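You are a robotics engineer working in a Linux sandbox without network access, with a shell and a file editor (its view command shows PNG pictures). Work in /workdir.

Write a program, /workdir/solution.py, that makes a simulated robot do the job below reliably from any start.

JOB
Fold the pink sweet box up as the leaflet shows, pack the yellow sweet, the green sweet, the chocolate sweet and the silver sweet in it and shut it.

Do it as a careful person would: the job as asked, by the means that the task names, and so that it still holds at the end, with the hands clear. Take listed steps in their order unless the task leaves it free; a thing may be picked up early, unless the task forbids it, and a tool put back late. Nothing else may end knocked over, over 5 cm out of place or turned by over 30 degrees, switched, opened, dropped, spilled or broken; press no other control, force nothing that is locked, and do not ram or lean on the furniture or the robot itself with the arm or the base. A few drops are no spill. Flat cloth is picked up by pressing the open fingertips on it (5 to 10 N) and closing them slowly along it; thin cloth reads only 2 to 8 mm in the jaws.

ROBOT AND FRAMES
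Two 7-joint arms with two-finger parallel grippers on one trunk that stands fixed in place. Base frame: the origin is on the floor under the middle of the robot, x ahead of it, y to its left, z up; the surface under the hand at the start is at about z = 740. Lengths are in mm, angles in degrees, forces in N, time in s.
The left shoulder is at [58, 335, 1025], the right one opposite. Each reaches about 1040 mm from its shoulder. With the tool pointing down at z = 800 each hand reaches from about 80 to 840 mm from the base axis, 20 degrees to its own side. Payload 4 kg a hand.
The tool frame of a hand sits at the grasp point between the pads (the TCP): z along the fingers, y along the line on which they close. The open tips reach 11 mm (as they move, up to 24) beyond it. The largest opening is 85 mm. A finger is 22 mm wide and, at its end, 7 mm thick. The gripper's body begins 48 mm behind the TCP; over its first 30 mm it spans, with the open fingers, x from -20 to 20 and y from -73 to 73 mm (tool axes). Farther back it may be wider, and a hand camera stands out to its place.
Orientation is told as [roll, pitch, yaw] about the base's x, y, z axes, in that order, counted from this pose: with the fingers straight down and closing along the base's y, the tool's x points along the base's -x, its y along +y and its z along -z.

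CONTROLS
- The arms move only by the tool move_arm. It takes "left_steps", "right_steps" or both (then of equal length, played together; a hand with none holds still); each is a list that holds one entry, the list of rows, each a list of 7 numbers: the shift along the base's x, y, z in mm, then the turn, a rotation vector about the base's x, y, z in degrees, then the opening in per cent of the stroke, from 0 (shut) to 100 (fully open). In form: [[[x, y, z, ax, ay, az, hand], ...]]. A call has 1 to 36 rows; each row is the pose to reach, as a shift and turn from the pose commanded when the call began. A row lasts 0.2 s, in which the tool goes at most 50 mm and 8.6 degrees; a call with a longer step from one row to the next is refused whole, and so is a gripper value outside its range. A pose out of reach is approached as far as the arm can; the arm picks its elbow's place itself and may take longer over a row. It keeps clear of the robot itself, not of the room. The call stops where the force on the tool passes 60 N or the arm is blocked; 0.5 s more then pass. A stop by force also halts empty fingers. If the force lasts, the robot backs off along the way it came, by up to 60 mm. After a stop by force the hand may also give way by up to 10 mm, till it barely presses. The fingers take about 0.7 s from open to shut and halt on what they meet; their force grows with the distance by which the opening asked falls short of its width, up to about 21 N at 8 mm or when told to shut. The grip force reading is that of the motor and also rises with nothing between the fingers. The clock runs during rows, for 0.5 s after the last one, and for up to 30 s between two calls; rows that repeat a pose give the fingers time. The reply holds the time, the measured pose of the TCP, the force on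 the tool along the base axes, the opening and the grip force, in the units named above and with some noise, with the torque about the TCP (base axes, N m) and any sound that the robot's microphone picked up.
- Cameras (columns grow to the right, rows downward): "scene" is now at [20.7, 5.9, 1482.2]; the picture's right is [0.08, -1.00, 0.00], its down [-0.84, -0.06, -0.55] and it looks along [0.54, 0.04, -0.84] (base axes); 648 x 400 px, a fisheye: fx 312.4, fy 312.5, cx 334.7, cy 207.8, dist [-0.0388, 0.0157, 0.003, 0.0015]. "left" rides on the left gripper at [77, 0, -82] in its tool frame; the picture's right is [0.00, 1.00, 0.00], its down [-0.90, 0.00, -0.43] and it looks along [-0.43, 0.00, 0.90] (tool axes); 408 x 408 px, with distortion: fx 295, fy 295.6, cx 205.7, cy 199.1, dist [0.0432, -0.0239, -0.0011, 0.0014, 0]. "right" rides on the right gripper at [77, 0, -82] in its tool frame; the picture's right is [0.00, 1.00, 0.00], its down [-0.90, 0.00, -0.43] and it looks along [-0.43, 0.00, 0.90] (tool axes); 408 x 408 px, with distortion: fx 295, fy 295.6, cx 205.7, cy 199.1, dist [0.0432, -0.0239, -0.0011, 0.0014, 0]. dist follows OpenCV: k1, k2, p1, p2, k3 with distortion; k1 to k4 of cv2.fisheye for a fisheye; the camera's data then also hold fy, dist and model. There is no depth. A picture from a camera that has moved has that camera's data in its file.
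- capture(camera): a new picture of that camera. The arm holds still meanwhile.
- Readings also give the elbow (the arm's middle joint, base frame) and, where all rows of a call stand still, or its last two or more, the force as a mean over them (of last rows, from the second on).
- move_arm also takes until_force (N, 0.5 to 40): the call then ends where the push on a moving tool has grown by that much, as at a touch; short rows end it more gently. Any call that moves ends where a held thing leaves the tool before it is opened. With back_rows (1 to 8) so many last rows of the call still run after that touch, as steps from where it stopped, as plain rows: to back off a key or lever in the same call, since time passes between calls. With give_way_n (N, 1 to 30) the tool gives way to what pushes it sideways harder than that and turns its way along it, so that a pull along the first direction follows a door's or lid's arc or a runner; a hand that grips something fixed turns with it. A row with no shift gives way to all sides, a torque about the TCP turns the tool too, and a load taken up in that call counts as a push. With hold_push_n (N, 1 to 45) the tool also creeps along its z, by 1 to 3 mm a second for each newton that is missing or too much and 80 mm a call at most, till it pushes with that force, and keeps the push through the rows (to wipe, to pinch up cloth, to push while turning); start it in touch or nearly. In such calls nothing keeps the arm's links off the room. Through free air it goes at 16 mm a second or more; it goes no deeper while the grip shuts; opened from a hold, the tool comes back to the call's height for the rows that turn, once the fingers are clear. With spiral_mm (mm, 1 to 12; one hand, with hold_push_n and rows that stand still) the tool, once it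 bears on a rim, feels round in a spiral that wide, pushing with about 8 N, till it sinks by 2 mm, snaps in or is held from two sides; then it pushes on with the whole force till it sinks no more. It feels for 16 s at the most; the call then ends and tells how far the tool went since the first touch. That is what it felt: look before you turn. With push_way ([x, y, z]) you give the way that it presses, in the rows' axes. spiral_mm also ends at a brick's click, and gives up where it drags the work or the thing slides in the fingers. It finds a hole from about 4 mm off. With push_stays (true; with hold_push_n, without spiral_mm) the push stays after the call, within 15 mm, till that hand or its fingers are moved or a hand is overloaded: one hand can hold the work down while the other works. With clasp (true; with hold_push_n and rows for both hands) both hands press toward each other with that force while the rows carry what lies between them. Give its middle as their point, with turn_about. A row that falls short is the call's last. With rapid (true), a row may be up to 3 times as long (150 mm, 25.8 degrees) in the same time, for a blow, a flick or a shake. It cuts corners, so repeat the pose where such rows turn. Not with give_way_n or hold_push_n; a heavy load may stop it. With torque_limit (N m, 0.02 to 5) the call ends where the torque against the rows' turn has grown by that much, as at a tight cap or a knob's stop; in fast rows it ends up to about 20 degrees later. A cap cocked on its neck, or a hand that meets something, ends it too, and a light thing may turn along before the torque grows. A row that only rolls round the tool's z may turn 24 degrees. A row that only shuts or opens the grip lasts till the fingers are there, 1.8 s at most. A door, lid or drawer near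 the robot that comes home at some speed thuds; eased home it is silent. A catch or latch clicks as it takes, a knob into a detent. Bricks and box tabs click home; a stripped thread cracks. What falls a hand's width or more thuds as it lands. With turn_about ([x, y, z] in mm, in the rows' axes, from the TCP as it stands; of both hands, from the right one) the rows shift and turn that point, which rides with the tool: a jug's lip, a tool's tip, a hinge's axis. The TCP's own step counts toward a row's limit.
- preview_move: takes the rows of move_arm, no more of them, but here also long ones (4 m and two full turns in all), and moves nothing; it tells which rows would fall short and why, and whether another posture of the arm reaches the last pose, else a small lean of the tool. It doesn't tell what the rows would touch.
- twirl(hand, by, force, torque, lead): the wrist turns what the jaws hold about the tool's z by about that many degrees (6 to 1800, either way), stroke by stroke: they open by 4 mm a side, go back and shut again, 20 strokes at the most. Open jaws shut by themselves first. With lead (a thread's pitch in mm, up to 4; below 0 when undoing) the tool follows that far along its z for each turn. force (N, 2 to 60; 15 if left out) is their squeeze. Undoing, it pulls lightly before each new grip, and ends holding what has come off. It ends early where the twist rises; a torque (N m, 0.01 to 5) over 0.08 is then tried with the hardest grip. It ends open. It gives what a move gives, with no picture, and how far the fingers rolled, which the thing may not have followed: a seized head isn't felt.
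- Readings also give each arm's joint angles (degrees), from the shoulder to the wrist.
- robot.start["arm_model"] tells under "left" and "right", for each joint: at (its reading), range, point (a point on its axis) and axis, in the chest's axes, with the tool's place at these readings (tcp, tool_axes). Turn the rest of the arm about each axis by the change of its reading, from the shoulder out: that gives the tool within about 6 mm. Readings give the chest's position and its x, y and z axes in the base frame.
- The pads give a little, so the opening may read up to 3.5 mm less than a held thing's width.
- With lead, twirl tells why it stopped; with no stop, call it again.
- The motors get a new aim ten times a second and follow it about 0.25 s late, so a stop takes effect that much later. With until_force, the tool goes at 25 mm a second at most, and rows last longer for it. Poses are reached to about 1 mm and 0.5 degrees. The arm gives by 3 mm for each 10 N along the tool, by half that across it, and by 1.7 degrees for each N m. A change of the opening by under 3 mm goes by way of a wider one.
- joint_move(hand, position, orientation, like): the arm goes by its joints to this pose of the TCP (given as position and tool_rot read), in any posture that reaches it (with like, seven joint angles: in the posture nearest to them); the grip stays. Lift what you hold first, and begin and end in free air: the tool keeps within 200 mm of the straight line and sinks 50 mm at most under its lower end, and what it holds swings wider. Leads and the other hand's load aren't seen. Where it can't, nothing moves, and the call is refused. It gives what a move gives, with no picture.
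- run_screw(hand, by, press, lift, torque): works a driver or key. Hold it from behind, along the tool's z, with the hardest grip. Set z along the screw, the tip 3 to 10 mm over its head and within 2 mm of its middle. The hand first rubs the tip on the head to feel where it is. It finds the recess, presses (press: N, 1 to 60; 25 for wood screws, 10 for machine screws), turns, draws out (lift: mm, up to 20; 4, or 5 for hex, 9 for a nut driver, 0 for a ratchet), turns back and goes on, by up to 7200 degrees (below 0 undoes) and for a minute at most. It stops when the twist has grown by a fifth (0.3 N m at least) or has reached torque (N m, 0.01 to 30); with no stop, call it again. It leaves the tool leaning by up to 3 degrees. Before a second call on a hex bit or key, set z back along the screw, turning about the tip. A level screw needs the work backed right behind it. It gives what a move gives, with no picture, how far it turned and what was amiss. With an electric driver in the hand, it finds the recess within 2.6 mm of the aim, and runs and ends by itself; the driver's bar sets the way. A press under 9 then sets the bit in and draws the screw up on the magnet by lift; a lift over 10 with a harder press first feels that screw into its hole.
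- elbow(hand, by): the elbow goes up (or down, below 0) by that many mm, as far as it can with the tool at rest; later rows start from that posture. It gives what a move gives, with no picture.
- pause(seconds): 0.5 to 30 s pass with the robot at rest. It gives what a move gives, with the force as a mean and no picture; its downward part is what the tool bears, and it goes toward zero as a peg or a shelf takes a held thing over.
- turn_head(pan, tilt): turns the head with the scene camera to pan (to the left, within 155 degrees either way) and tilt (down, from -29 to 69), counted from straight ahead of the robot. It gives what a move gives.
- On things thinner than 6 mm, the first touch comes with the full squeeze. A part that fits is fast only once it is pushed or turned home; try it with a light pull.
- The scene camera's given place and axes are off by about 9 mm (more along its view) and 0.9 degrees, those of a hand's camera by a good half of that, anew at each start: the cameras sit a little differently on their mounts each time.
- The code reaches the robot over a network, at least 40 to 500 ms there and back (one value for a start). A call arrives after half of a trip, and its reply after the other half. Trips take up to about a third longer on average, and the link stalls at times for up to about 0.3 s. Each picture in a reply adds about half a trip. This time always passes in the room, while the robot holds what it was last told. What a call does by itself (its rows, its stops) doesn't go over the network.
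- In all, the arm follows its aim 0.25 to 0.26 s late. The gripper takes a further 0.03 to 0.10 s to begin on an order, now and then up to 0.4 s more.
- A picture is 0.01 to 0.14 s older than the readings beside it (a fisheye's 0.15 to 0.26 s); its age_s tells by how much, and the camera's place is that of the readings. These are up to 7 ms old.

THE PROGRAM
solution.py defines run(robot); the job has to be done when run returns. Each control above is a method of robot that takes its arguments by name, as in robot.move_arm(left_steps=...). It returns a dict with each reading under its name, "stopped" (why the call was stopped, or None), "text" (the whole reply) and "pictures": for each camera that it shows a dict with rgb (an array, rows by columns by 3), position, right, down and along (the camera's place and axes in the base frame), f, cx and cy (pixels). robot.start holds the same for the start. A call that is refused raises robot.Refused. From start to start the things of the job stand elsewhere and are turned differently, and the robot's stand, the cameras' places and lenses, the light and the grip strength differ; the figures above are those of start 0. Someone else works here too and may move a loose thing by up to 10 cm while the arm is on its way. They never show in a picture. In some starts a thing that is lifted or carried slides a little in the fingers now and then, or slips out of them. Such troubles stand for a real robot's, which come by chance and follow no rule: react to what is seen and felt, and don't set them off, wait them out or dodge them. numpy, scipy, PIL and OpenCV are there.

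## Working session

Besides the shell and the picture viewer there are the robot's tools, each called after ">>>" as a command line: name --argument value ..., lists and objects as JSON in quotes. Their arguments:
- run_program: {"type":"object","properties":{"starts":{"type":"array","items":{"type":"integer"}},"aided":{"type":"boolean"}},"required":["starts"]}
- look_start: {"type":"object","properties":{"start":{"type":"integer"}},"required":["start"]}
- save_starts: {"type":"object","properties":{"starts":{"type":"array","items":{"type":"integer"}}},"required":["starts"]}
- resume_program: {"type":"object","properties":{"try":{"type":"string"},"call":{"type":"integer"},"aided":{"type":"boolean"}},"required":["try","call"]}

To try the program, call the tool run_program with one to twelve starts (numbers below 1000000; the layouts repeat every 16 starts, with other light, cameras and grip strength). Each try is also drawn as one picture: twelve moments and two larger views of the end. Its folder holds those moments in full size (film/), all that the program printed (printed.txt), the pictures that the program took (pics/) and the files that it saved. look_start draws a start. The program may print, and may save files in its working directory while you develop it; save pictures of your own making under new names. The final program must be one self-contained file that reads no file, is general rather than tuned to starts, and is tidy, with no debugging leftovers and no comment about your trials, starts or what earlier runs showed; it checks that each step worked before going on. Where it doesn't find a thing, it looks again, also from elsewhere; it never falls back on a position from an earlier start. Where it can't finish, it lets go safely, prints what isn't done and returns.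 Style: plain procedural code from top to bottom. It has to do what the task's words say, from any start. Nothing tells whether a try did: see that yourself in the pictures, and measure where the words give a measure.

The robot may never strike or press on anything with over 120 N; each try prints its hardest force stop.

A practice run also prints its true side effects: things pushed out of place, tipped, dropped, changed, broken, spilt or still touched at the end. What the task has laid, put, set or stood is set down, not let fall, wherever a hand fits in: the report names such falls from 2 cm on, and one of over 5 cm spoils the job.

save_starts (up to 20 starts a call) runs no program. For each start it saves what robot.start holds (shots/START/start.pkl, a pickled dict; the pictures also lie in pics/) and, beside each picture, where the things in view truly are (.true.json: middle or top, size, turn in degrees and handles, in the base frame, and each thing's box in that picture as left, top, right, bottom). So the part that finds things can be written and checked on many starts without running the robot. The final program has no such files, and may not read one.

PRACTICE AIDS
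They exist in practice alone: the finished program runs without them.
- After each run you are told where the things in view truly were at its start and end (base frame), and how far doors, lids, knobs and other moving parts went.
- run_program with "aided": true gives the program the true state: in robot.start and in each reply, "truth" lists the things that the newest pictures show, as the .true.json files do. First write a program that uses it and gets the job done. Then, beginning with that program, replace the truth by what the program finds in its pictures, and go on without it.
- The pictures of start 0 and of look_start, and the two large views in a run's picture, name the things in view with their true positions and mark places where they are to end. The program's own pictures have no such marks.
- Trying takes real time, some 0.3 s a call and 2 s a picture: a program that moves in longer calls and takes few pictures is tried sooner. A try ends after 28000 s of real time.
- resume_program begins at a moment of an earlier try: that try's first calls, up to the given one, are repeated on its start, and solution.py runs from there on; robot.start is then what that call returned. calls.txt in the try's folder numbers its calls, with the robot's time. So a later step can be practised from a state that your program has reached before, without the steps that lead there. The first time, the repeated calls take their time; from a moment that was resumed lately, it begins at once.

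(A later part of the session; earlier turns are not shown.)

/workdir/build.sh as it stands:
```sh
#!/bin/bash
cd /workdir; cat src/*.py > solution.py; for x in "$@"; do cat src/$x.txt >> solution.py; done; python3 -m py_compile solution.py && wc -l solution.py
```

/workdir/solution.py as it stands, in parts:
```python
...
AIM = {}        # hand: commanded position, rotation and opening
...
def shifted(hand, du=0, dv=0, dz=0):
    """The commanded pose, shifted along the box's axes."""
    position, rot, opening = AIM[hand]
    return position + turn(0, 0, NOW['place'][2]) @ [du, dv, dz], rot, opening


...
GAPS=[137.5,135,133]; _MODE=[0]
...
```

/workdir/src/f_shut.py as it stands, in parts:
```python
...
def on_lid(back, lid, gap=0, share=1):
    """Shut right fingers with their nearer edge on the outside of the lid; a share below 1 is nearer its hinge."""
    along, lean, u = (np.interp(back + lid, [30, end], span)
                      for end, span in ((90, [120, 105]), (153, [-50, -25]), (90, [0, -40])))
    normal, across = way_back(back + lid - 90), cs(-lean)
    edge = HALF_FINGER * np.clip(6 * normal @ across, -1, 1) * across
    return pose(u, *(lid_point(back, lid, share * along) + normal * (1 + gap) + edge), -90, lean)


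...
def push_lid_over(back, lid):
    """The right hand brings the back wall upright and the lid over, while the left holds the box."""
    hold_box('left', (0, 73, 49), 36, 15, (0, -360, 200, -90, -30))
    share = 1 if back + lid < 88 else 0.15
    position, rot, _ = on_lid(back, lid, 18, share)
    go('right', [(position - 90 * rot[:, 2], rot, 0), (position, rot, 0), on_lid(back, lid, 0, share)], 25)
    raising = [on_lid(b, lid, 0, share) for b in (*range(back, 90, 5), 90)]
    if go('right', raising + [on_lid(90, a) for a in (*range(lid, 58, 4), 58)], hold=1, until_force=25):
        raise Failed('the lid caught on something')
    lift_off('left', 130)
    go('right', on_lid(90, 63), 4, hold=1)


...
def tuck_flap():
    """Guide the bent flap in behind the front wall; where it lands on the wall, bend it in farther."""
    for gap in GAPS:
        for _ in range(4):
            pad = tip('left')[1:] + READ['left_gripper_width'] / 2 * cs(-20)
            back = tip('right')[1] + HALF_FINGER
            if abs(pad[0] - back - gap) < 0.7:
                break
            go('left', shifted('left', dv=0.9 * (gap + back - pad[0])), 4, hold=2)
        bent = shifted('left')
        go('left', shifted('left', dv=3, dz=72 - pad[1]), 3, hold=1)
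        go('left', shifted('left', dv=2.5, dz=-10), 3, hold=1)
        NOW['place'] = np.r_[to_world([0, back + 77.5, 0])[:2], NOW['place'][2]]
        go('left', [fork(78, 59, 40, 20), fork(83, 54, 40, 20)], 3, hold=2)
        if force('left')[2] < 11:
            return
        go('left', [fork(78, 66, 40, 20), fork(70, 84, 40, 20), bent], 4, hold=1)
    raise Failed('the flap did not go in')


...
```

```bash
cd /workdir; python3 - <<'E'
p='src/f_shut.py'; s=open(p).read()
s=s.replace("for gap in GAPS:","for gap in (137.5, 135, 133):")
s=s.replace('''    """Shut right fingers with their nearer edge on the outside of the lid; a share below 1 is nearer its hinge."""''','''    """Shut right fingers with their edge on the outside of the lid; a share below 1 is nearer its hinge."""''')
s=s.replace("bent = shifted('left')","bent = AIM['left']")
s=s.replace('''    """Guide the bent flap in behind the front wall; where it lands on the wall, bend it in farther."""''','''    """Guide the bent flap in behind the front wall; if it lands on the wall, bend it in farther.

    The bend is set by the gap between the pad on the flap and the fingers behind the back wall.
    """''')
s=s.replace('''    """The right hand brings the back wall upright and the lid over, while the left holds the box."""''','''    """The right hand brings the back wall upright and the lid over, while the left holds the box.

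    A lid that is already bent far is pushed near its hinge, so that its wings clear the ears.
    """''')
open(p,'w').write(s)
E
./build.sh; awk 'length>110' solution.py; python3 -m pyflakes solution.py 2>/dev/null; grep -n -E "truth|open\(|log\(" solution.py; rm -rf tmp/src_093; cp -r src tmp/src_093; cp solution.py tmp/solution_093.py
```

```text
1251 solution.py
129:    logs = np.log(cv2.GaussianBlur(view['rgb'].astype(np.float32), (0, 0), 0.7) + 4)
```

>>> run_program --starts '[104,105,106,107,108,109,110,111,112,113,114,115]'

```text
start 104: the program ran to its end; ended at 588 s after 355 calls; force stops 0; side effects: none; picture: runs/093_start104/film.png
truly, at the start (base frame, mm): pink sweet box middle [397.0, 12.0, 741.0], turned -163.0 degrees; yellow sweet middle [576.0, 314.0, 753.0], turned 146.0 degrees; pink sweet box inside top [398.0, 10.0, 743.0], turned -163.0 degrees; green sweet middle [514.0, 355.0, 753.0], turned 146.0 degrees; chocolate sweet middle [535.0, 253.0, 753.0], turned 146.0 degrees; silver sweet middle [473.0, 294.0, 752.0], turned 146.0 degrees; pink sweet box right side middle [285.0, -23.0, 741.0], turned to 0.0 degrees (shut 90.0, open 0.0); pink sweet box back wall middle [427.0, -86.0, 741.0], turned to -0.0 degrees (shut 90.0, open 0.0); pink sweet box front wall middle [367.0, 109.0, 741.0], turned to -0.0 degrees (shut 90.0, open 0.0); pink sweet box right back ear middle [315.0, -120.0, 741.0], turned to 0.0 degrees (shut 90.0, open 0.0); pink sweet box left side middle [509.0, 46.0, 741.0], turned to 0.0 degrees (shut 90.0, open 0.0); pink sweet box wall top middle [358.0, 137.0, 741.0], turned to -0.0 degrees (shut 90.0, open 0.0); pink sweet box right front ear middle [255.0, 75.0, 741.0], turned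 to -0.0 degrees (shut 90.0, open 0.0); pink sweet box left back ear middle [539.0, -51.0, 741.0], turned to 0.0 degrees (shut 90.0, open 0.0); pink sweet box inner wall middle [350.0, 164.0, 741.0], turned to -0.0 degrees (shut 90.0, open 0.0); pink sweet box left front ear middle [479.0, 144.0, 741.0], turned to -0.0 degrees (shut 90.0, open 0.0)
truly, at the end (base frame, mm): pink sweet box wall top middle [406.0, -88.0, 792.0], turned to 92.0 degrees (shut 90.0, open 0.0); pink sweet box front wall middle [406.0, -84.0, 767.0], turned to 89.4 degrees (shut 90.0, open 0.0); pink sweet box inner wall middle [406.0, -92.0, 767.0], turned to 87.3 degrees (shut 90.0, open 0.0); pink sweet box lid flap middle [406.0, -96.0, 767.0], turned to 85.6 degrees (shut 90.0, open 0.0); pink sweet box lid middle [406.0, -168.0, 790.0], turned to 94.0 degrees (shut 90.0, open 0.0); pink sweet box right lid wing middle [319.0, -166.0, 771.0], turned to 89.8 degrees (shut 90.0, open 0.0); pink sweet box left lid wing middle [492.0, -166.0, 771.0], turned to 92.6 degrees (shut 90.0, open 0.0); pink sweet box right side middle [315.0, -161.0, 767.0], turned to 89.5 degrees (shut 90.0, open 0.0); pink sweet box left side middle [498.0, -161.0, 767.0], turned to 89.6 degrees (shut 90.0, open 0.0); pink sweet box back wall middle [406.0, -239.0, 767.0], turned to 87.6 degrees (shut 90.0, open 0.0); sweet box leaflet middle [723.0, -78.0, 873.0], turned -94.0 degrees; yellow baby t-shirt middle [363.0, -778.0, 771.0]; folded yellow baby t-shirt middle [570.0, -755.0, 770.0], turned -89.0 degrees; folded yellow baby t-shirt middle [578.0, -752.0, 750.0], turned -91.0 degrees; sweets tray middle [525.0, 304.0, 746.0], turned 146.0 degrees
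truly, parts that move: pink sweet box right side turns from 90 (shut) to 0 (open) degrees: 0 at the start, 0 to 161.3 on the way, 89.5 at the end; pink sweet box back wall turns from 90 (shut) to 0 (open) degrees: -0 at the start, -0.2 to 90.5 on the way, 87.6 at the end; pink sweet box front wall turns from 90 (shut) to 0 (open) degrees: -0 at the start, -0 to 90.5 on the way, 89.4 at the end; pink sweet box right back ear turns from 90 (shut) to 0 (open) degrees: 0 at the start, -78.8 to 154.7 on the way, 89.4 at the end; pink sweet box left side turns from 90 (shut) to 0 (open) degrees: 0 at the start, 0 to 161.5 on the way, 89.6 at the end; pink sweet box wall top turns from 90 (shut) to 0 (open) degrees: -0 at the start, -0 to 135.6 on the way, 92 at the end; pink sweet box right front ear turns from 90 (shut) to 0 (open) degrees: -0 at the start, -78.8 to 149.5 on the way, 89.6 at the end; pink sweet box left back ear turns from 90 (shut) to 0 (open) degrees: 0 at the start, -78.8 to 154.9 on the way, 89.4 at the end
The box is folded, packed and shut.

start 105: the program ran to its end; ended at 767 s after 363 calls; force stops 0; side effects: none; picture: runs/093_start105/film.png
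truly, at the start (base frame, mm): pink sweet box middle [350.0, -192.0, 741.0], turned -174.0 degrees; yellow sweet middle [457.0, 71.0, 753.0], turned 27.0 degrees; pink sweet box inside top [350.0, -194.0, 743.0], turned -174.0 degrees; green sweet middle [523.0, 105.0, 753.0], turned 27.0 degrees; chocolate sweet middle [423.0, 137.0, 753.0], turned 27.0 degrees; silver sweet middle [489.0, 171.0, 752.0], turned 27.0 degrees; pink sweet box left side middle [466.0, -180.0, 741.0], turned to 0.0 degrees (shut 90.0, open 0.0); sweet box leaflet middle [740.0, -198.0, 873.0], turned -83.0 degrees; pink sweet box left back ear middle [477.0, -282.0, 741.0], turned to 0.0 degrees (shut 90.0, open 0.0); pink sweet box left front ear middle [456.0, -78.0, 741.0], turned to -0.0 degrees (shut 90.0, open 0.0); sweets tray middle [473.0, 121.0, 746.0], turned 27.0 degrees; pink sweet box back wall middle [361.0, -294.0, 741.0], turned to -0.0 degrees (shut 90.0, open 0.0); pink sweet box front wall middle [339.0, -91.0, 741.0], turned to -0.0 degrees (shut 90.0, open 0.0); pink sweet box left lid wing middle [477.0, -383.0, 741.0], turned to 0.0 degrees (shut 90.0, open 0.0); pink sweet box wall top middle [336.0, -62.0, 741.0], turned to -0.0 degrees (shut 90.0, open 0.0); pink sweet box inner wall middle [333.0, -34.0, 741.0], turned to -0.0 degrees (shut 90.0, open 0.0)
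truly, at the end (base frame, mm): pink sweet box middle [364.0, -213.0, 741.0], turned 179.0 degrees; pink sweet box wall top middle [365.0, -139.0, 793.0], turned to 90.4 degrees (shut 90.0, open 0.0); pink sweet box front wall middle [365.0, -136.0, 767.0], turned to 89.5 degrees (shut 90.0, open 0.0); pink sweet box inner wall middle [365.0, -143.0, 767.0], turned to 89.4 degrees (shut 90.0, open 0.0); pink sweet box lid flap middle [365.0, -147.0, 768.0], turned to 85.9 degrees (shut 90.0, open 0.0); pink sweet box lid middle [364.0, -219.0, 791.0], turned to 93.3 degrees (shut 90.0, open 0.0); pink sweet box right lid wing middle [277.0, -215.0, 771.0], turned to 90.3 degrees (shut 90.0, open 0.0); pink sweet box left lid wing middle [449.0, -219.0, 771.0], turned to 94.1 degrees (shut 90.0, open 0.0); pink sweet box right side middle [272.0, -211.0, 767.0], turned to 89.5 degrees (shut 90.0, open 0.0); pink sweet box left side middle [456.0, -215.0, 767.0], turned to 89.5 degrees (shut 90.0, open 0.0); pink sweet box back wall middle [362.0, -290.0, 767.0], turned to 88.2 degrees (shut 90.0, open 0.0); sweets tray middle [473.0, 121.0, 746.0], turned 27.0 degrees; sweet box leaflet middle [740.0, -198.0, 873.0], turned -83.0 degrees; folded yellow baby t-shirt middle [520.0, -855.0, 770.0], turned -89.0 degrees; folded yellow baby t-shirt middle [528.0, -852.0, 750.0], turned -91.0 degrees
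truly, parts that move: pink sweet box left side turns from 90 (shut) to 0 (open) degrees: 0 at the start, 0 to 161.5 on the way, 89.5 at the end; pink sweet box left back ear turns from 90 (shut) to 0 (open) degrees: 0 at the start, -78.8 to 153.9 on the way, 89.5 at the end; pink sweet box left front ear turns from 90 (shut) to 0 (open) degrees: -0 at the start, -78.8 to 101.6 on the way, 89.6 at the end; pink sweet box back wall turns from 90 (shut) to 0 (open) degrees: -0 at the start, -0.2 to 90.5 on the way, 88.2 at the end; pink sweet box front wall turns from 90 (shut) to 0 (open) degrees: -0 at the start, -0 to 91.4 on the way, 89.5 at the end; pink sweet box left lid wing turns from 90 (shut) to 0 (open) degrees: 0 at the start, 0 to 172 on the way, 94.1 at the end; pink sweet box wall top turns from 90 (shut) to 0 (open) degrees: -0 at the start, -0 to 135 on the way, 90.4 at the end; pink sweet box inner wall turns from 90 (shut) to 0 (open) degrees: -0 at the start, -0 to 108.9 on the way, 89.4 at the end
The box is folded, packed and shut.

start 106: the program ran to its end; ended at 586 s after 358 calls; force stops 0; side effects: none; picture: runs/093_start106/film.png
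truly, at the start (base frame, mm): pink sweet box middle [476.0, -84.0, 741.0], turned 169.0 degrees; yellow sweet middle [444.0, 365.0, 753.0], turned -71.0 degrees; pink sweet box inside top [476.0, -86.0, 743.0], turned 169.0 degrees; green sweet middle [467.0, 295.0, 753.0], turned -71.0 degrees; chocolate sweet middle [514.0, 389.0, 753.0], turned -71.0 degrees; silver sweet middle [538.0, 319.0, 752.0], turned -71.0 degrees; pink sweet box right front ear middle [381.0, 39.0, 741.0], turned to -0.0 degrees (shut 90.0, open 0.0); pink sweet box right side middle [361.0, -62.0, 741.0], turned to 0.0 degrees (shut 90.0, open 0.0); pink sweet box front wall middle [496.0, 16.0, 741.0], turned to -0.0 degrees (shut 90.0, open 0.0); sweets tray middle [491.0, 342.0, 746.0], turned -71.0 degrees; pink sweet box wall top middle [502.0, 44.0, 741.0], turned to -0.0 degrees (shut 90.0, open 0.0); pink sweet box inner wall middle [507.0, 72.0, 741.0], turned to -0.0 degrees (shut 90.0, open 0.0); pink sweet box right back ear middle [342.0, -161.0, 741.0], turned to 0.0 degrees (shut 90.0, open 0.0); pink sweet box back wall middle [456.0, -185.0, 741.0], turned to -0.0 degrees (shut 90.0, open 0.0); pink sweet box left front ear middle [611.0, -7.0, 741.0], turned to -0.0 degrees (shut 90.0, open 0.0); pink sweet box left side middle [591.0, -107.0, 741.0], turned to 0.0 degrees (shut 90.0, open 0.0)
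truly, at the end (base frame, mm): pink sweet box middle [455.0, -128.0, 741.0], turned 180.0 degrees; pink sweet box wall top middle [455.0, -55.0, 792.0], turned to 90.9 degrees (shut 90.0, open 0.0); pink sweet box front wall middle [455.0, -52.0, 767.0], turned to 89.5 degrees (shut 90.0, open 0.0); pink sweet box inner wall middle [455.0, -58.0, 767.0], turned to 88.8 degrees (shut 90.0, open 0.0); pink sweet box lid flap middle [455.0, -63.0, 767.0], turned to 85.3 degrees (shut 90.0, open 0.0); pink sweet box lid middle [455.0, -135.0, 790.0], turned to 94.0 degrees (shut 90.0, open 0.0); pink sweet box left lid wing middle [541.0, -133.0, 771.0], turned to 93.3 degrees (shut 90.0, open 0.0); pink sweet box left side middle [547.0, -129.0, 767.0], turned to 89.5 degrees (shut 90.0, open 0.0); pink sweet box right side middle [364.0, -128.0, 767.0], turned to 89.5 degrees (shut 90.0, open 0.0); pink sweet box back wall middle [455.0, -206.0, 767.0], turned to 87.6 degrees (shut 90.0, open 0.0); sweets tray middle [491.0, 342.0, 746.0], turned -71.0 degrees; yellow baby t-shirt middle [413.0, -828.0, 771.0]; sweet box leaflet middle [856.0, -134.0, 873.0], turned -91.0 degrees; folded yellow baby t-shirt middle [620.0, -805.0, 770.0], turned -89.0 degrees; folded yellow baby t-shirt middle [628.0, -802.0, 750.0], turned -91.0 degrees
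truly, parts that move: pink sweet box right front ear turns from 90 (shut) to 0 (open) degrees: -0 at the start, -78.9 to 146.2 on the way, 89.6 at the end; pink sweet box right side turns from 90 (shut) to 0 (open) degrees: 0 at the start, 0 to 161.5 on the way, 89.5 at the end; pink sweet box front wall turns from 90 (shut) to 0 (open) degrees: -0 at the start, -0 to 90.5 on the way, 89.5 at the end; pink sweet box wall top turns from 90 (shut) to 0 (open) degrees: -0 at the start, -0 to 136.5 on the way, 90.9 at the end; pink sweet box inner wall turns from 90 (shut) to 0 (open) degrees: -0 at the start, -0 to 109.7 on the way, 88.8 at the end; pink sweet box right back ear turns from 90 (shut) to 0 (open) degrees: 0 at the start, -78.8 to 153.4 on the way, 89.4 at the end; pink sweet box back wall turns from 90 (shut) to 0 (open) degrees: -0 at the start, -0.2 to 90.5 on the way, 87.6 at the end; pink sweet box left front ear turns from 90 (shut) to 0 (open) degrees: -0 at the start, -78.8 to 152.1 on the way, 89.6 at the end
The box is folded, packed and shut.

start 107: the program ran to its end; ended at 635 s after 353 calls; force stops 0; side effects: none; picture: runs/093_start107/film.png
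truly, at the start (base frame, mm): pink sweet box middle [444.0, -150.0, 741.0], turned 167.0 degrees; yellow sweet middle [307.0, 188.0, 753.0], turned 15.0 degrees; pink sweet box inside top [443.0, -151.0, 743.0], turned 167.0 degrees; green sweet middle [379.0, 207.0, 753.0], turned 15.0 degrees; chocolate sweet middle [288.0, 259.0, 753.0], turned 15.0 degrees; silver sweet middle [359.0, 279.0, 752.0], turned 15.0 degrees; pink sweet box front wall middle [467.0, -50.0, 741.0], turned to -0.0 degrees (shut 90.0, open 0.0); pink sweet box wall top middle [473.0, -22.0, 741.0], turned to -0.0 degrees (shut 90.0, open 0.0); sweets tray middle [333.0, 233.0, 746.0], turned 15.0 degrees; pink sweet box inner wall middle [479.0, 6.0, 741.0], turned to -0.0 degrees (shut 90.0, open 0.0); pink sweet box right side middle [330.0, -124.0, 741.0], turned to 0.0 degrees (shut 90.0, open 0.0); pink sweet box right front ear middle [353.0, -24.0, 741.0], turned to -0.0 degrees (shut 90.0, open 0.0); pink sweet box left side middle [558.0, -176.0, 741.0], turned to 0.0 degrees (shut 90.0, open 0.0); pink sweet box left front ear middle [581.0, -76.0, 741.0], turned to -0.0 degrees (shut 90.0, open 0.0); pink sweet box back wall middle [421.0, -249.0, 741.0], turned to -0.0 degrees (shut 90.0, open 0.0); pink sweet box right back ear middle [307.0, -223.0, 741.0], turned to 0.0 degrees (shut 90.0, open 0.0)
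truly, at the end (base frame, mm): pink sweet box wall top middle [371.0, -60.0, 792.0], turned to 91.8 degrees (shut 90.0, open 0.0); pink sweet box front wall middle [371.0, -57.0, 767.0], turned to 89.5 degrees (shut 90.0, open 0.0); pink sweet box inner wall middle [371.0, -63.0, 767.0], turned to 88.0 degrees (shut 90.0, open 0.0); pink sweet box lid flap middle [371.0, -68.0, 767.0], turned to 84.9 degrees (shut 90.0, open 0.0); pink sweet box lid middle [371.0, -140.0, 790.0], turned to 94.2 degrees (shut 90.0, open 0.0); pink sweet box right lid wing middle [285.0, -138.0, 771.0], turned to 90.4 degrees (shut 90.0, open 0.0); pink sweet box left lid wing middle [457.0, -138.0, 771.0], turned to 93.3 degrees (shut 90.0, open 0.0); pink sweet box right side middle [280.0, -133.0, 767.0], turned to 89.6 degrees (shut 90.0, open 0.0); pink sweet box left side middle [463.0, -133.0, 767.0], turned to 89.6 degrees (shut 90.0, open 0.0); pink sweet box back wall middle [371.0, -211.0, 767.0], turned to 87.6 degrees (shut 90.0, open 0.0); sweets tray middle [333.0, 233.0, 746.0], turned 15.0 degrees; sweet box leaflet middle [714.0, -257.0, 873.0], turned -103.0 degrees
truly, parts that move: pink sweet box front wall turns from 90 (shut) to 0 (open) degrees: -0 at the start, -0 to 90.5 on the way, 89.5 at the end; pink sweet box wall top turns from 90 (shut) to 0 (open) degrees: -0 at the start, -0 to 135.1 on the way, 91.8 at the end; pink sweet box inner wall turns from 90 (shut) to 0 (open) degrees: -0 at the start, -0 to 108.3 on the way, 88 at the end; pink sweet box right side turns from 90 (shut) to 0 (open) degrees: 0 at the start, 0 to 161.3 on the way, 89.6 at the end; pink sweet box right front ear turns from 90 (shut) to 0 (open) degrees: -0 at the start,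 -78.8 to 148.5 on the way, 89.6 at the end; pink sweet box left side turns from 90 (shut) to 0 (open) degrees: 0 at the start, 0 to 161.5 on the way, 89.6 at the end; pink sweet box left front ear turns from 90 (shut) to 0 (open) degrees: -0 at the start, -78.8 to 147.1 on the way, 89.6 at the end; pink sweet box back wall turns from 90 (shut) to 0 (open) degrees: -0 at the start, -0.2 to 90.5 on the way, 87.6 at the end
The box is folded, packed and shut.

start 108: the program ran to its end; ended at 583 s after 359 calls; force stops 0; side effects: none; picture: runs/093_start108/film.png
truly, at the start (base frame, mm): pink sweet box middle [471.0, -122.0, 741.0], turned -177.0 degrees; yellow sweet middle [637.0, 182.0, 753.0], turned 153.0 degrees; pink sweet box inside top [471.0, -124.0, 743.0], turned -177.0 degrees; green sweet middle [570.0, 215.0, 753.0], turned 153.0 degrees; chocolate sweet middle [603.0, 116.0, 753.0], turned 153.0 degrees; silver sweet middle [537.0, 149.0, 752.0], turned 153.0 degrees; pink sweet box back wall middle [476.0, -224.0, 741.0], turned to -0.0 degrees (shut 90.0, open 0.0); pink sweet box left back ear middle [592.0, -218.0, 741.0], turned to 0.0 degrees (shut 90.0, open 0.0); pink sweet box lid middle [480.0, -321.0, 741.0], turned to 0.0 degrees (shut 90.0, open 0.0); pink sweet box left side middle [588.0, -117.0, 741.0], turned to 0.0 degrees (shut 90.0, open 0.0); pink sweet box left lid wing middle [587.0, -319.0, 741.0], turned to 0.0 degrees (shut 90.0, open 0.0); pink sweet box right back ear middle [359.0, -229.0, 741.0], turned to 0.0 degrees (shut 90.0, open 0.0); pink sweet box right side middle [354.0, -127.0, 741.0], turned to 0.0 degrees (shut 90.0, open 0.0); pink sweet box right lid wing middle [374.0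, -329.0, 741.0], turned to 0.0 degrees (shut 90.0, open 0.0); pink sweet box front wall middle [466.0, -20.0, 741.0], turned to -0.0 degrees (shut 90.0, open 0.0); pink sweet box left front ear middle [583.0, -14.0, 741.0], turned to -0.0 degrees (shut 90.0, open 0.0)
truly, at the end (base frame, mm): pink sweet box wall top middle [460.0, -66.0, 793.0], turned to 90.2 degrees (shut 90.0, open 0.0); pink sweet box front wall middle [460.0, -63.0, 767.0], turned to 89.5 degrees (shut 90.0, open 0.0); pink sweet box inner wall middle [460.0, -70.0, 767.0], turned to 90.3 degrees (shut 90.0, open 0.0); pink sweet box lid flap middle [459.0, -74.0, 765.0], turned to 83.4 degrees (shut 90.0, open 0.0); pink sweet box lid middle [459.0, -147.0, 789.0], turned to 94.8 degrees (shut 90.0, open 0.0); pink sweet box right lid wing middle [371.0, -144.0, 770.0], turned to 89.6 degrees (shut 90.0, open 0.0); pink sweet box left lid wing middle [545.0, -146.0, 770.0], turned to 92.5 degrees (shut 90.0, open 0.0); pink sweet box right side middle [367.0, -139.0, 767.0], turned to 89.7 degrees (shut 90.0, open 0.0); pink sweet box left side middle [550.0, -141.0, 767.0], turned to 89.7 degrees (shut 90.0, open 0.0); pink sweet box back wall middle [458.0, -218.0, 767.0], turned to 87.7 degrees (shut 90.0, open 0.0); sweets tray middle [587.0, 165.0, 746.0], turned 153.0 degrees; sweet box leaflet middle [825.0, -215.0, 873.0], turned -76.0 degrees
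truly, parts that move: pink sweet box back wall turns from 90 (shut) to 0 (open) degrees: -0 at the start, -0.2 to 90.5 on the way, 87.7 at the end; pink sweet box left back ear turns from 90 (shut) to 0 (open) degrees: 0 at the start, -78.8 to 153.2 on the way, 89.6 at the end; pink sweet box lid turns from 90 (shut) to 0 (open) degrees: 0 at the start, -0.3 to 94.9 on the way, 94.8 at the end; pink sweet box left side turns from 90 (shut) to 0 (open) degrees: 0 at the start, 0 to 161.5 on the way, 89.7 at the end; pink sweet box left lid wing turns from 90 (shut) to 0 (open) degrees: 0 at the start, 0 to 172 on the way, 92.5 at the end; pink sweet box right back ear turns from 90 (shut) to 0 (open) degrees: 0 at the start, -78.8 to 155.2 on the way, 89.6 at the end; pink sweet box right side turns from 90 (shut) to 0 (open) degrees: 0 at the start, 0 to 161.3 on the way, 89.7 at the end; pink sweet box right lid wing turns from 90 (shut) to 0 (open) degrees: 0 at the start, 0 to 172 on the way, 89.6 at the end
The box is folded, packed and shut.

start 109: the program ran to its end; ended at 583 s after 357 calls; force stops 0; side effects: none; picture: runs/093_start109/film.png
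truly, at the start (base frame, mm): pink sweet box middle [472.0, -126.0, 741.0], turned -178.0 degrees; yellow sweet middle [540.0, 282.0, 753.0], turned -133.0 degrees; pink sweet box inside top [472.0, -127.0, 743.0], turned -178.0 degrees; green sweet middle [490.0, 228.0, 753.0], turned -133.0 degrees; chocolate sweet middle [594.0, 232.0, 753.0], turned -133.0 degrees; silver sweet middle [544.0, 178.0, 752.0], turned -133.0 degrees; sweets tray middle [542.0, 230.0, 746.0], turned -133.0 degrees; pink sweet box front wall middle [468.0, -23.0, 741.0], turned to -0.0 degrees (shut 90.0, open 0.0); pink sweet box wall top middle [467.0, 5.0, 741.0], turned to -0.0 degrees (shut 90.0, open 0.0); pink sweet box right side middle [355.0, -130.0, 741.0], turned to 0.0 degrees (shut 90.0, open 0.0); pink sweet box right front ear middle [351.0, -28.0, 741.0], turned to -0.0 degrees (shut 90.0, open 0.0); pink sweet box inner wall middle [466.0, 34.0, 741.0], turned to -0.0 degrees (shut 90.0, open 0.0); pink sweet box left side middle [589.0, -121.0, 741.0], turned to 0.0 degrees (shut 90.0, open 0.0); pink sweet box back wall middle [476.0, -228.0, 741.0], turned to -0.0 degrees (shut 90.0, open 0.0); pink sweet box left front ear middle [585.0, -19.0, 741.0], turned to -0.0 degrees (shut 90.0, open 0.0); pink sweet box right back ear middle [359.0, -232.0, 741.0], turned to 0.0 degrees (shut 90.0, open 0.0)
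truly, at the end (base frame, mm): pink sweet box middle [453.0, -140.0, 741.0], turned 178.0 degrees; pink sweet box wall top middle [455.0, -66.0, 793.0], turned to 90.3 degrees (shut 90.0, open 0.0); pink sweet box front wall middle [455.0, -63.0, 767.0], turned to 89.5 degrees (shut 90.0, open 0.0); pink sweet box inner wall middle [455.0, -70.0, 767.0], turned to 90.2 degrees (shut 90.0, open 0.0); pink sweet box lid flap middle [455.0, -74.0, 768.0], turned to 84.4 degrees (shut 90.0, open 0.0); pink sweet box lid middle [452.0, -147.0, 791.0], turned to 93.9 degrees (shut 90.0, open 0.0); pink sweet box right lid wing middle [365.0, -141.0, 771.0], turned to 89.7 degrees (shut 90.0, open 0.0); pink sweet box left lid wing middle [538.0, -147.0, 771.0], turned to 93.2 degrees (shut 90.0, open 0.0); pink sweet box right side middle [361.0, -136.0, 767.0], turned to 89.5 degrees (shut 90.0, open 0.0); pink sweet box left side middle [544.0, -143.0, 767.0], turned to 89.5 degrees (shut 90.0, open 0.0); pink sweet box back wall middle [450.0, -217.0, 767.0], turned to 87.6 degrees (shut 90.0, open 0.0); sweets tray middle [542.0, 230.0, 746.0], turned -133.0 degrees; sweet box leaflet middle [797.0, -125.0, 873.0], turned -102.0 degrees; yellow baby t-shirt middle [413.0, -828.0, 771.0]; folded yellow baby t-shirt middle [620.0, -805.0, 770.0], turned -89.0 degrees; folded yellow baby t-shirt middle [628.0, -802.0, 750.0], turned -91.0 degrees
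truly, parts that move: pink sweet box front wall turns from 90 (shut) to 0 (open) degrees: -0 at the start, -0 to 90.5 on the way, 89.5 at the end; pink sweet box wall top turns from 90 (shut) to 0 (open) degrees: -0 at the start, -0 to 136.2 on the way, 90.3 at the end; pink sweet box right side turns from 90 (shut) to 0 (open) degrees: 0 at the start, 0 to 161.6 on the way, 89.5 at the end; pink sweet box right front ear turns from 90 (shut) to 0 (open) degrees: -0 at the start, -78.8 to 147.2 on the way, 89.6 at the end; pink sweet box inner wall turns from 90 (shut) to 0 (open) degrees: -0 at the start, -0 to 108.5 on the way, 90.2 at the end; pink sweet box left side turns from 90 (shut) to 0 (open) degrees: 0 at the start, 0 to 161.5 on the way, 89.5 at the end; pink sweet box back wall turns from 90 (shut) to 0 (open) degrees: -0 at the start, -0.2 to 90.5 on the way, 87.6 at the end; pink sweet box left front ear turns from 90 (shut) to 0 (open) degrees: -0 at the start, -78.8 to 152.5 on the way, 89.6 at the end
The box is folded, packed and shut.

start 110: the program ran to its end; ended at 606 s after 360 calls; force stops 0; side effects: none; picture: runs/093_start110/film.png
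truly, at the start (base frame, mm): pink sweet box middle [447.0, -134.0, 741.0], turned 142.0 degrees; yellow sweet middle [468.0, 250.0, 753.0], turned 100.0 degrees; pink sweet box inside top [446.0, -136.0, 743.0], turned 142.0 degrees; green sweet middle [455.0, 323.0, 753.0], turned 100.0 degrees; chocolate sweet middle [395.0, 237.0, 753.0], turned 100.0 degrees; silver sweet middle [382.0, 310.0, 752.0], turned 100.0 degrees; pink sweet box right side middle [354.0, -63.0, 741.0], turned to 0.0 degrees (shut 90.0, open 0.0); sweets tray middle [425.0, 280.0, 746.0], turned 100.0 degrees; pink sweet box right front ear middle [416.0, 18.0, 741.0], turned to -0.0 degrees (shut 90.0, open 0.0); pink sweet box front wall middle [509.0, -53.0, 741.0], turned to -0.0 degrees (shut 90.0, open 0.0); pink sweet box right back ear middle [292.0, -144.0, 741.0], turned to 0.0 degrees (shut 90.0, open 0.0); pink sweet box wall top middle [527.0, -30.0, 741.0], turned to -0.0 degrees (shut 90.0, open 0.0); pink sweet box inner wall middle [544.0, -8.0, 741.0], turned to -0.0 degrees (shut 90.0, open 0.0); pink sweet box back wall middle [384.0, -216.0, 741.0], turned to -0.0 degrees (shut 90.0, open 0.0); pink sweet box left side middle [539.0, -206.0, 741.0], turned to -0.0 degrees (shut 90.0, open 0.0); pink sweet box right lid wing middle [239.0, -230.0, 741.0], turned to 0.0 degrees (shut 90.0, open 0.0)
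truly, at the end (base frame, mm): pink sweet box middle [451.0, -139.0, 741.0], turned 179.0 degrees; pink sweet box wall top middle [452.0, -66.0, 792.0], turned to 90.8 degrees (shut 90.0, open 0.0); pink sweet box front wall middle [452.0, -62.0, 767.0], turned to 89.5 degrees (shut 90.0, open 0.0); pink sweet box inner wall middle [452.0, -69.0, 767.0], turned to 89.7 degrees (shut 90.0, open 0.0); pink sweet box lid flap middle [452.0, -73.0, 765.0], turned to 83.3 degrees (shut 90.0, open 0.0); pink sweet box lid middle [451.0, -146.0, 789.0], turned to 94.9 degrees (shut 90.0, open 0.0); pink sweet box left lid wing middle [537.0, -145.0, 770.0], turned to 92.5 degrees (shut 90.0, open 0.0); pink sweet box right lid wing middle [364.0, -143.0, 770.0], turned to 89.4 degrees (shut 90.0, open 0.0); pink sweet box right side middle [359.0, -138.0, 767.0], turned to 89.7 degrees (shut 90.0, open 0.0); pink sweet box left side middle [542.0, -141.0, 767.0], turned to 89.7 degrees (shut 90.0, open 0.0); pink sweet box back wall middle [450.0, -217.0, 767.0], turned to 87.7 degrees (shut 90.0, open 0.0); sweets tray middle [425.0, 280.0, 746.0], turned 100.0 degrees; sweet box leaflet middle [782.0, -148.0, 873.0], turned -77.0 degrees
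truly, parts that move: pink sweet box right side turns from 90 (shut) to 0 (open) degrees: 0 at the start, 0 to 161.4 on the way, 89.7 at the end; pink sweet box right front ear turns from 90 (shut) to 0 (open) degrees: -0 at the start, -78.9 to 148.5 on the way, 89.6 at the end; pink sweet box front wall turns from 90 (shut) to 0 (open) degrees: -0 at the start, -0 to 90.5 on the way, 89.5 at the end; pink sweet box right back ear turns from 90 (shut) to 0 (open) degrees: 0 at the start, -78.8 to 156.5 on the way, 89.6 at the end; pink sweet box wall top turns from 90 (shut) to 0 (open) degrees: -0 at the start, -0 to 134.3 on the way, 90.8 at the end; pink sweet box inner wall turns from 90 (shut) to 0 (open) degrees: -0 at the start, -0 to 108.7 on the way, 89.7 at the end; pink sweet box back wall turns from 90 (shut) to 0 (open) degrees: -0 at the start, -0.2 to 90.5 on the way, 87.7 at the end; pink sweet box left side turns from 90 (shut) to 0 (open) degrees: -0 at the start, -0 to 161.6 on the way, 89.7 at the end
The box is folded, packed and shut.

start 111: the program ran to its end; ended at 625 s after 366 calls; force stops 0; side effects: none; picture: runs/093_start111/film.png
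truly, at the start (base frame, mm): pink sweet box middle [340.0, -208.0, 741.0], turned -168.0 degrees; yellow sweet middle [443.0, 250.0, 753.0], turned -108.0 degrees; pink sweet box inside top [341.0, -210.0, 743.0], turned -168.0 degrees; green sweet middle [419.0, 180.0, 753.0], turned -108.0 degrees; chocolate sweet middle [513.0, 227.0, 753.0], turned -108.0 degrees; silver sweet middle [490.0, 156.0, 752.0], turned -108.0 degrees; sweets tray middle [466.0, 203.0, 746.0], turned -108.0 degrees; sweet box leaflet middle [692.0, -201.0, 873.0], turned -74.0 degrees; pink sweet box left side middle [455.0, -183.0, 741.0], turned to 0.0 degrees (shut 90.0, open 0.0); pink sweet box left back ear middle [476.0, -283.0, 741.0], turned to 0.0 degrees (shut 90.0, open 0.0); pink sweet box left front ear middle [433.0, -83.0, 741.0], turned to -0.0 degrees (shut 90.0, open 0.0); pink sweet box back wall middle [362.0, -308.0, 741.0], turned to -0.0 degrees (shut 90.0, open 0.0); pink sweet box left lid wing middle [487.0, -383.0, 741.0], turned to 0.0 degrees (shut 90.0, open 0.0); pink sweet box front wall middle [319.0, -108.0, 741.0], turned to -0.0 degrees (shut 90.0, open 0.0); pink sweet box wall top middle [313.0, -80.0, 741.0], turned to -0.0 degrees (shut 90.0, open 0.0); pink sweet box lid middle [382.0, -403.0, 741.0], turned to 0.0 degrees (shut 90.0, open 0.0)
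truly, at the end (base frame, mm): pink sweet box middle [367.0, -196.0, 741.0], turned 179.0 degrees; pink sweet box wall top middle [368.0, -122.0, 793.0], turned to 89.7 degrees (shut 90.0, open 0.0); pink sweet box front wall middle [368.0, -119.0, 767.0], turned to 89.5 degrees (shut 90.0, open 0.0); pink sweet box inner wall middle [368.0, -126.0, 767.0], turned to 90.8 degrees (shut 90.0, open 0.0); pink sweet box lid flap middle [368.0, -130.0, 768.0], turned to 84.7 degrees (shut 90.0, open 0.0); pink sweet box lid middle [367.0, -203.0, 791.0], turned to 93.7 degrees (shut 90.0, open 0.0); pink sweet box right lid wing middle [280.0, -199.0, 771.0], turned to 89.8 degrees (shut 90.0, open 0.0); pink sweet box left lid wing middle [453.0, -201.0, 771.0], turned to 93.2 degrees (shut 90.0, open 0.0); pink sweet box right side middle [276.0, -195.0, 767.0], turned to 89.5 degrees (shut 90.0, open 0.0); pink sweet box left side middle [459.0, -197.0, 767.0], turned to 89.5 degrees (shut 90.0, open 0.0); pink sweet box back wall middle [366.0, -273.0, 767.0], turned to 87.6 degrees (shut 90.0, open 0.0); sweets tray middle [466.0, 203.0, 746.0], turned -108.0 degrees; sweet box leaflet middle [692.0, -201.0, 873.0], turned -74.0 degrees
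truly, parts that move: pink sweet box left side turns from 90 (shut) to 0 (open) degrees: 0 at the start, 0 to 161.5 on the way, 89.5 at the end; pink sweet box left back ear turns from 90 (shut) to 0 (open) degrees: 0 at the start, -78.8 to 153.6 on the way, 89.4 at the end; pink sweet box left front ear turns from 90 (shut) to 0 (open) degrees: -0 at the start, -78.9 to 149.3 on the way, 89.6 at the end; pink sweet box back wall turns from 90 (shut) to 0 (open) degrees: -0 at the start, -0.2 to 90.5 on the way, 87.6 at the end; pink sweet box left lid wing turns from 90 (shut) to 0 (open) degrees: 0 at the start, 0 to 172 on the way, 93.2 at the end; pink sweet box front wall turns from 90 (shut) to 0 (open) degrees: -0 at the start, -0 to 90.5 on the way, 89.5 at the end; pink sweet box wall top turns from 90 (shut) to 0 (open) degrees: -0 at the start, -0 to 136.9 on the way, 89.7 at the end; pink sweet box lid turns from 90 (shut) to 0 (open) degrees: 0 at the start, -0.2 to 93.7 on the way, 93.7 at the end
The box is folded, packed and shut.

start 112: the program ran to its end; ended at 665 s after 377 calls; force stops 0; side effects: none; picture: runs/093_start112/film.png
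truly, at the start (base frame, mm): pink sweet box middle [600.0, -114.0, 741.0], turned 172.0 degrees; yellow sweet middle [496.0, 189.0, 753.0], turned 150.0 degrees; pink sweet box inside top [600.0, -116.0, 743.0], turned 172.0 degrees; green sweet middle [431.0, 226.0, 753.0], turned 150.0 degrees; chocolate sweet middle [459.0, 125.0, 753.0], turned 150.0 degrees; silver sweet middle [395.0, 162.0, 752.0], turned 150.0 degrees; pink sweet box right side middle [484.0, -97.0, 741.0], turned to 0.0 degrees (shut 90.0, open 0.0); pink sweet box right back ear middle [470.0, -197.0, 741.0], turned to 0.0 degrees (shut 90.0, open 0.0); pink sweet box back wall middle [585.0, -215.0, 741.0], turned to -0.0 degrees (shut 90.0, open 0.0); pink sweet box right front ear middle [500.0, 5.0, 741.0], turned to -0.0 degrees (shut 90.0, open 0.0); pink sweet box front wall middle [615.0, -13.0, 741.0], turned to -0.0 degrees (shut 90.0, open 0.0); pink sweet box wall top middle [620.0, 16.0, 741.0], turned to -0.0 degrees (shut 90.0, open 0.0); pink sweet box right lid wing middle [465.0, -299.0, 741.0], turned to 0.0 degrees (shut 90.0, open 0.0); pink sweet box left side middle [716.0, -131.0, 741.0], turned to 0.0 degrees (shut 90.0, open 0.0); pink sweet box lid middle [571.0, -311.0, 741.0], turned to 0.0 degrees (shut 90.0, open 0.0); pink sweet box inner wall middle [624.0, 44.0, 741.0], turned to -0.0 degrees (shut 90.0, open 0.0)
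truly, at the end (base frame, mm): pink sweet box middle [496.0, -142.0, 741.0], turned -180.0 degrees; pink sweet box wall top middle [496.0, -68.0, 793.0], turned to 89.9 degrees (shut 90.0, open 0.0); pink sweet box front wall middle [496.0, -65.0, 767.0], turned to 89.5 degrees (shut 90.0, open 0.0); pink sweet box lid flap middle [496.0, -76.0, 770.0], turned to 85.9 degrees (shut 90.0, open 0.0); pink sweet box inner wall middle [496.0, -72.0, 767.0], turned to 89.9 degrees (shut 90.0, open 0.0); pink sweet box lid middle [496.0, -149.0, 792.0], turned to 93.1 degrees (shut 90.0, open 0.0); pink sweet box left lid wing middle [582.0, -146.0, 772.0], turned to 93.0 degrees (shut 90.0, open 0.0); pink sweet box right side middle [404.0, -142.0, 767.0], turned to 89.4 degrees (shut 90.0, open 0.0); pink sweet box left side middle [587.0, -142.0, 767.0], turned to 89.4 degrees (shut 90.0, open 0.0); pink sweet box back wall middle [496.0, -220.0, 767.0], turned to 87.6 degrees (shut 90.0, open 0.0); sweets tray middle [445.0, 175.0, 746.0], turned 150.0 degrees
truly, parts that move: pink sweet box right side turns from 90 (shut) to 0 (open) degrees: 0 at the start, 0 to 161.3 on the way, 89.4 at the end; pink sweet box right back ear turns from 90 (shut) to 0 (open) degrees: 0 at the start, -78.9 to 153.8 on the way, 89.4 at the end; pink sweet box back wall turns from 90 (shut) to 0 (open) degrees: -0 at the start, -0.2 to 90.5 on the way, 87.6 at the end; pink sweet box right front ear turns from 90 (shut) to 0 (open) degrees: -0 at the start, -78.9 to 148.4 on the way, 89.6 at the end; pink sweet box front wall turns from 90 (shut) to 0 (open) degrees: -0 at the start, -0 to 90.5 on the way, 89.5 at the end; pink sweet box wall top turns from 90 (shut) to 0 (open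) degrees: -0 at the start, -0 to 134.5 on the way, 89.9 at the end; pink sweet box right lid wing turns from 90 (shut) to 0 (open) degrees: 0 at the start, 0 to 172 on the way, 90 at the end; pink sweet box left side turns from 90 (shut) to 0 (open) degrees: 0 at the start, 0 to 161.4 on the way, 89.4 at the end
The box is folded, packed and shut.

start 113: the program ran to its end; ended at 696 s after 360 calls; force stops 0; side effects: none; picture: runs/093_start113/film.png
truly, at the start (base frame, mm): pink sweet box middle [585.0, -123.0, 741.0], turned -170.0 degrees; yellow sweet middle [586.0, 249.0, 753.0], turned 132.0 degrees; pink sweet box inside top [586.0, -124.0, 743.0], turned -170.0 degrees; green sweet middle [536.0, 304.0, 753.0], turned 132.0 degrees; chocolate sweet middle [531.0, 200.0, 753.0], turned 132.0 degrees; silver sweet middle [481.0, 255.0, 752.0], turned 132.0 degrees; pink sweet box right side middle [470.0, -143.0, 741.0], turned to 0.0 degrees (shut 90.0, open 0.0); pink sweet box front wall middle [568.0, -22.0, 741.0], turned to -0.0 degrees (shut 90.0, open 0.0); pink sweet box right front ear middle [453.0, -42.0, 741.0], turned to -0.0 degrees (shut 90.0, open 0.0); pink sweet box right back ear middle [487.0, -243.0, 741.0], turned to 0.0 degrees (shut 90.0, open 0.0); pink sweet box back wall middle [603.0, -224.0, 741.0], turned to -0.0 degrees (shut 90.0, open 0.0); pink sweet box wall top middle [563.0, 6.0, 741.0], turned to -0.0 degrees (shut 90.0, open 0.0); pink sweet box inner wall middle [558.0, 34.0, 741.0], turned to -0.0 degrees (shut 90.0, open 0.0); pink sweet box left side middle [701.0, -103.0, 741.0], turned to 0.0 degrees (shut 90.0, open 0.0); pink sweet box left front ear middle [683.0, -2.0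, 741.0], turned to -0.0 degrees (shut 90.0, open 0.0); pink sweet box left back ear middle [718.0, -203.0, 741.0], turned to 0.0 degrees (shut 90.0, open 0.0)
truly, at the end (base frame, mm): pink sweet box wall top middle [507.0, -8.0, 792.0], turned to 90.7 degrees (shut 90.0, open 0.0); pink sweet box front wall middle [507.0, -4.0, 767.0], turned to 89.4 degrees (shut 90.0, open 0.0); pink sweet box inner wall middle [506.0, -12.0, 767.0], turned to 88.7 degrees (shut 90.0, open 0.0); pink sweet box lid flap middle [506.0, -16.0, 765.0], turned to 84.8 degrees (shut 90.0, open 0.0); pink sweet box lid middle [506.0, -88.0, 789.0], turned to 94.8 degrees (shut 90.0, open 0.0); pink sweet box left lid wing middle [592.0, -86.0, 770.0], turned to 93.8 degrees (shut 90.0, open 0.0); pink sweet box left side middle [598.0, -82.0, 767.0], turned to 89.7 degrees (shut 90.0, open 0.0); pink sweet box right side middle [414.0, -81.0, 767.0], turned to 89.7 degrees (shut 90.0, open 0.0); pink sweet box back wall middle [506.0, -159.0, 767.0], turned to 87.8 degrees (shut 90.0, open 0.0); sweets tray middle [533.0, 252.0, 746.0], turned 132.0 degrees; sweet box leaflet middle [889.0, -87.0, 873.0], turned -75.0 degrees
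truly, parts that move: pink sweet box right side turns from 90 (shut) to 0 (open) degrees: 0 at the start, 0 to 161.3 on the way, 89.7 at the end; pink sweet box front wall turns from 90 (shut) to 0 (open) degrees: -0 at the start, -0 to 90.5 on the way, 89.4 at the end; pink sweet box right front ear turns from 90 (shut) to 0 (open) degrees: -0 at the start, -78.8 to 150.5 on the way, 89.6 at the end; pink sweet box right back ear turns from 90 (shut) to 0 (open) degrees: 0 at the start, -78.8 to 152.6 on the way, 89.5 at the end; pink sweet box back wall turns from 90 (shut) to 0 (open) degrees: -0 at the start, -0.2 to 90.5 on the way, 87.8 at the end; pink sweet box wall top turns from 90 (shut) to 0 (open) degrees: -0 at the start, -0 to 135.7 on the way, 90.7 at the end; pink sweet box inner wall turns from 90 (shut) to 0 (open) degrees: -0 at the start, -0 to 108.5 on the way, 88.7 at the end; pink sweet box left side turns from 90 (shut) to 0 (open) degrees: 0 at the start, 0 to 161.5 on the way, 89.7 at the end
The box is folded, packed and shut.

start 114: the program ran to its end; ended at 572 s after 353 calls; force stops 0; side effects: none; picture: runs/093_start114/film.png
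truly, at the start (base frame, mm): pink sweet box middle [414.0, -88.0, 741.0], turned 173.0 degrees; yellow sweet middle [387.0, 239.0, 753.0], turned -99.0 degrees; pink sweet box inside top [414.0, -90.0, 743.0], turned 173.0 degrees; green sweet middle [375.0, 166.0, 753.0], turned -99.0 degrees; chocolate sweet middle [460.0, 227.0, 753.0], turned -99.0 degrees; silver sweet middle [448.0, 154.0, 752.0], turned -99.0 degrees; pink sweet box left side middle [531.0, -103.0, 741.0], turned to 0.0 degrees (shut 90.0, open 0.0); pink sweet box left back ear middle [518.0, -204.0, 741.0], turned to 0.0 degrees (shut 90.0, open 0.0); pink sweet box back wall middle [402.0, -190.0, 741.0], turned to -0.0 degrees (shut 90.0, open 0.0); pink sweet box left front ear middle [543.0, -1.0, 741.0], turned to -0.0 degrees (shut 90.0, open 0.0); pink sweet box left lid wing middle [495.0, -302.0, 741.0], turned to 0.0 degrees (shut 90.0, open 0.0); pink sweet box front wall middle [427.0, 13.0, 741.0], turned to -0.0 degrees (shut 90.0, open 0.0); sweet box leaflet middle [805.0, -139.0, 873.0], turned -83.0 degrees; pink sweet box lid middle [390.0, -286.0, 741.0], turned to 0.0 degrees (shut 90.0, open 0.0); pink sweet box wall top middle [431.0, 42.0, 741.0], turned to -0.0 degrees (shut 90.0, open 0.0); sweets tray middle [417.0, 197.0, 746.0], turned -99.0 degrees
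truly, at the end (base frame, mm): pink sweet box middle [452.0, -140.0, 741.0], turned 179.0 degrees; pink sweet box wall top middle [454.0, -66.0, 793.0], turned to 90.0 degrees (shut 90.0, open 0.0); pink sweet box front wall middle [454.0, -63.0, 767.0], turned to 89.5 degrees (shut 90.0, open 0.0); pink sweet box inner wall middle [454.0, -70.0, 767.0], turned to 90.1 degrees (shut 90.0, open 0.0); pink sweet box lid flap middle [454.0, -74.0, 768.0], turned to 85.3 degrees (shut 90.0, open 0.0); pink sweet box lid middle [452.0, -147.0, 791.0], turned to 93.6 degrees (shut 90.0, open 0.0); pink sweet box right lid wing middle [365.0, -142.0, 771.0], turned to 89.3 degrees (shut 90.0, open 0.0); pink sweet box left lid wing middle [538.0, -146.0, 771.0], turned to 92.7 degrees (shut 90.0, open 0.0); pink sweet box right side middle [361.0, -138.0, 767.0], turned to 89.5 degrees (shut 90.0, open 0.0); pink sweet box left side middle [544.0, -142.0, 767.0], turned to 89.5 degrees (shut 90.0, open 0.0); pink sweet box back wall middle [451.0, -218.0, 767.0], turned to 87.6 degrees (shut 90.0, open 0.0); sweets tray middle [417.0, 197.0, 746.0], turned -99.0 degrees; sweet box leaflet middle [805.0, -139.0, 873.0], turned -83.0 degrees
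truly, parts that move: pink sweet box left side turns from 90 (shut) to 0 (open) degrees: 0 at the start, 0 to 161.5 on the way, 89.5 at the end; pink sweet box left back ear turns from 90 (shut) to 0 (open) degrees: 0 at the start, -78.8 to 152.7 on the way, 89.4 at the end; pink sweet box back wall turns from 90 (shut) to 0 (open) degrees: -0 at the start, -0.2 to 90.5 on the way, 87.6 at the end; pink sweet box left front ear turns from 90 (shut) to 0 (open) degrees: -0 at the start, -78.9 to 146.4 on the way, 89.6 at the end; pink sweet box left lid wing turns from 90 (shut) to 0 (open) degrees: 0 at the start, 0 to 172 on the way, 92.7 at the end; pink sweet box front wall turns from 90 (shut) to 0 (open) degrees: -0 at the start, -0 to 90.5 on the way, 89.5 at the end; pink sweet box lid turns from 90 (shut) to 0 (open) degrees: 0 at the start, -1.8 to 93.6 on the way, 93.6 at the end; pink sweet box wall top turns from 90 (shut) to 0 (open) degrees: -0 at the start, -0 to 133.9 on the way, 90 at the end
The box is folded, packed and shut.

start 115: the program ran to its end; ended at 712 s after 363 calls; force stops 0; side effects: none; picture: runs/093_start115/film.png
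truly, at the start (base frame, mm): pink sweet box middle [504.0, -205.0, 741.0], turned 177.0 degrees; yellow sweet middle [373.0, 139.0, 753.0], turned -19.0 degrees; pink sweet box inside top [504.0, -207.0, 743.0], turned 177.0 degrees; green sweet middle [443.0, 115.0, 753.0], turned -19.0 degrees; chocolate sweet middle [397.0, 209.0, 753.0], turned -19.0 degrees; silver sweet middle [467.0, 185.0, 752.0], turned -19.0 degrees; sweets tray middle [420.0, 162.0, 746.0], turned -19.0 degrees; pink sweet box right side middle [387.0, -199.0, 741.0], turned to 0.0 degrees (shut 90.0, open 0.0); pink sweet box right front ear middle [393.0, -97.0, 741.0], turned to -0.0 degrees (shut 90.0, open 0.0); pink sweet box inner wall middle [512.0, -46.0, 741.0], turned to -0.0 degrees (shut 90.0, open 0.0); pink sweet box right back ear middle [382.0, -301.0, 741.0], turned to 0.0 degrees (shut 90.0, open 0.0); pink sweet box front wall middle [510.0, -103.0, 741.0], turned to -0.0 degrees (shut 90.0, open 0.0); pink sweet box back wall middle [499.0, -307.0, 741.0], turned to -0.0 degrees (shut 90.0, open 0.0); pink sweet box wall top middle [511.0, -74.0, 741.0], turned to -0.0 degrees (shut 90.0, open 0.0); pink sweet box left side middle [621.0, -211.0, 741.0], turned to 0.0 degrees (shut 90.0, open 0.0); pink sweet box right lid wing middle [388.0, -402.0, 741.0], turned to 0.0 degrees (shut 90.0, open 0.0)
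truly, at the end (base frame, mm): pink sweet box wall top middle [429.0, -87.0, 792.0], turned to 92.7 degrees (shut 90.0, open 0.0); pink sweet box front wall middle [429.0, -84.0, 767.0], turned to 89.5 degrees (shut 90.0, open 0.0); pink sweet box inner wall middle [429.0, -90.0, 767.0], turned to 87.8 degrees (shut 90.0, open 0.0); pink sweet box lid flap middle [428.0, -95.0, 765.0], turned to 83.2 degrees (shut 90.0, open 0.0); pink sweet box lid middle [427.0, -168.0, 789.0], turned to 94.9 degrees (shut 90.0, open 0.0); pink sweet box left lid wing middle [512.0, -167.0, 770.0], turned to 94.1 degrees (shut 90.0, open 0.0); pink sweet box right side middle [335.0, -158.0, 767.0], turned to 89.7 degrees (shut 90.0, open 0.0); pink sweet box left side middle [519.0, -163.0, 767.0], turned to 89.7 degrees (shut 90.0, open 0.0); pink sweet box back wall middle [425.0, -238.0, 767.0], turned to 87.7 degrees (shut 90.0, open 0.0); sweets tray middle [420.0, 162.0, 746.0], turned -19.0 degrees; sweet box leaflet middle [781.0, -184.0, 873.0], turned -103.0 degrees
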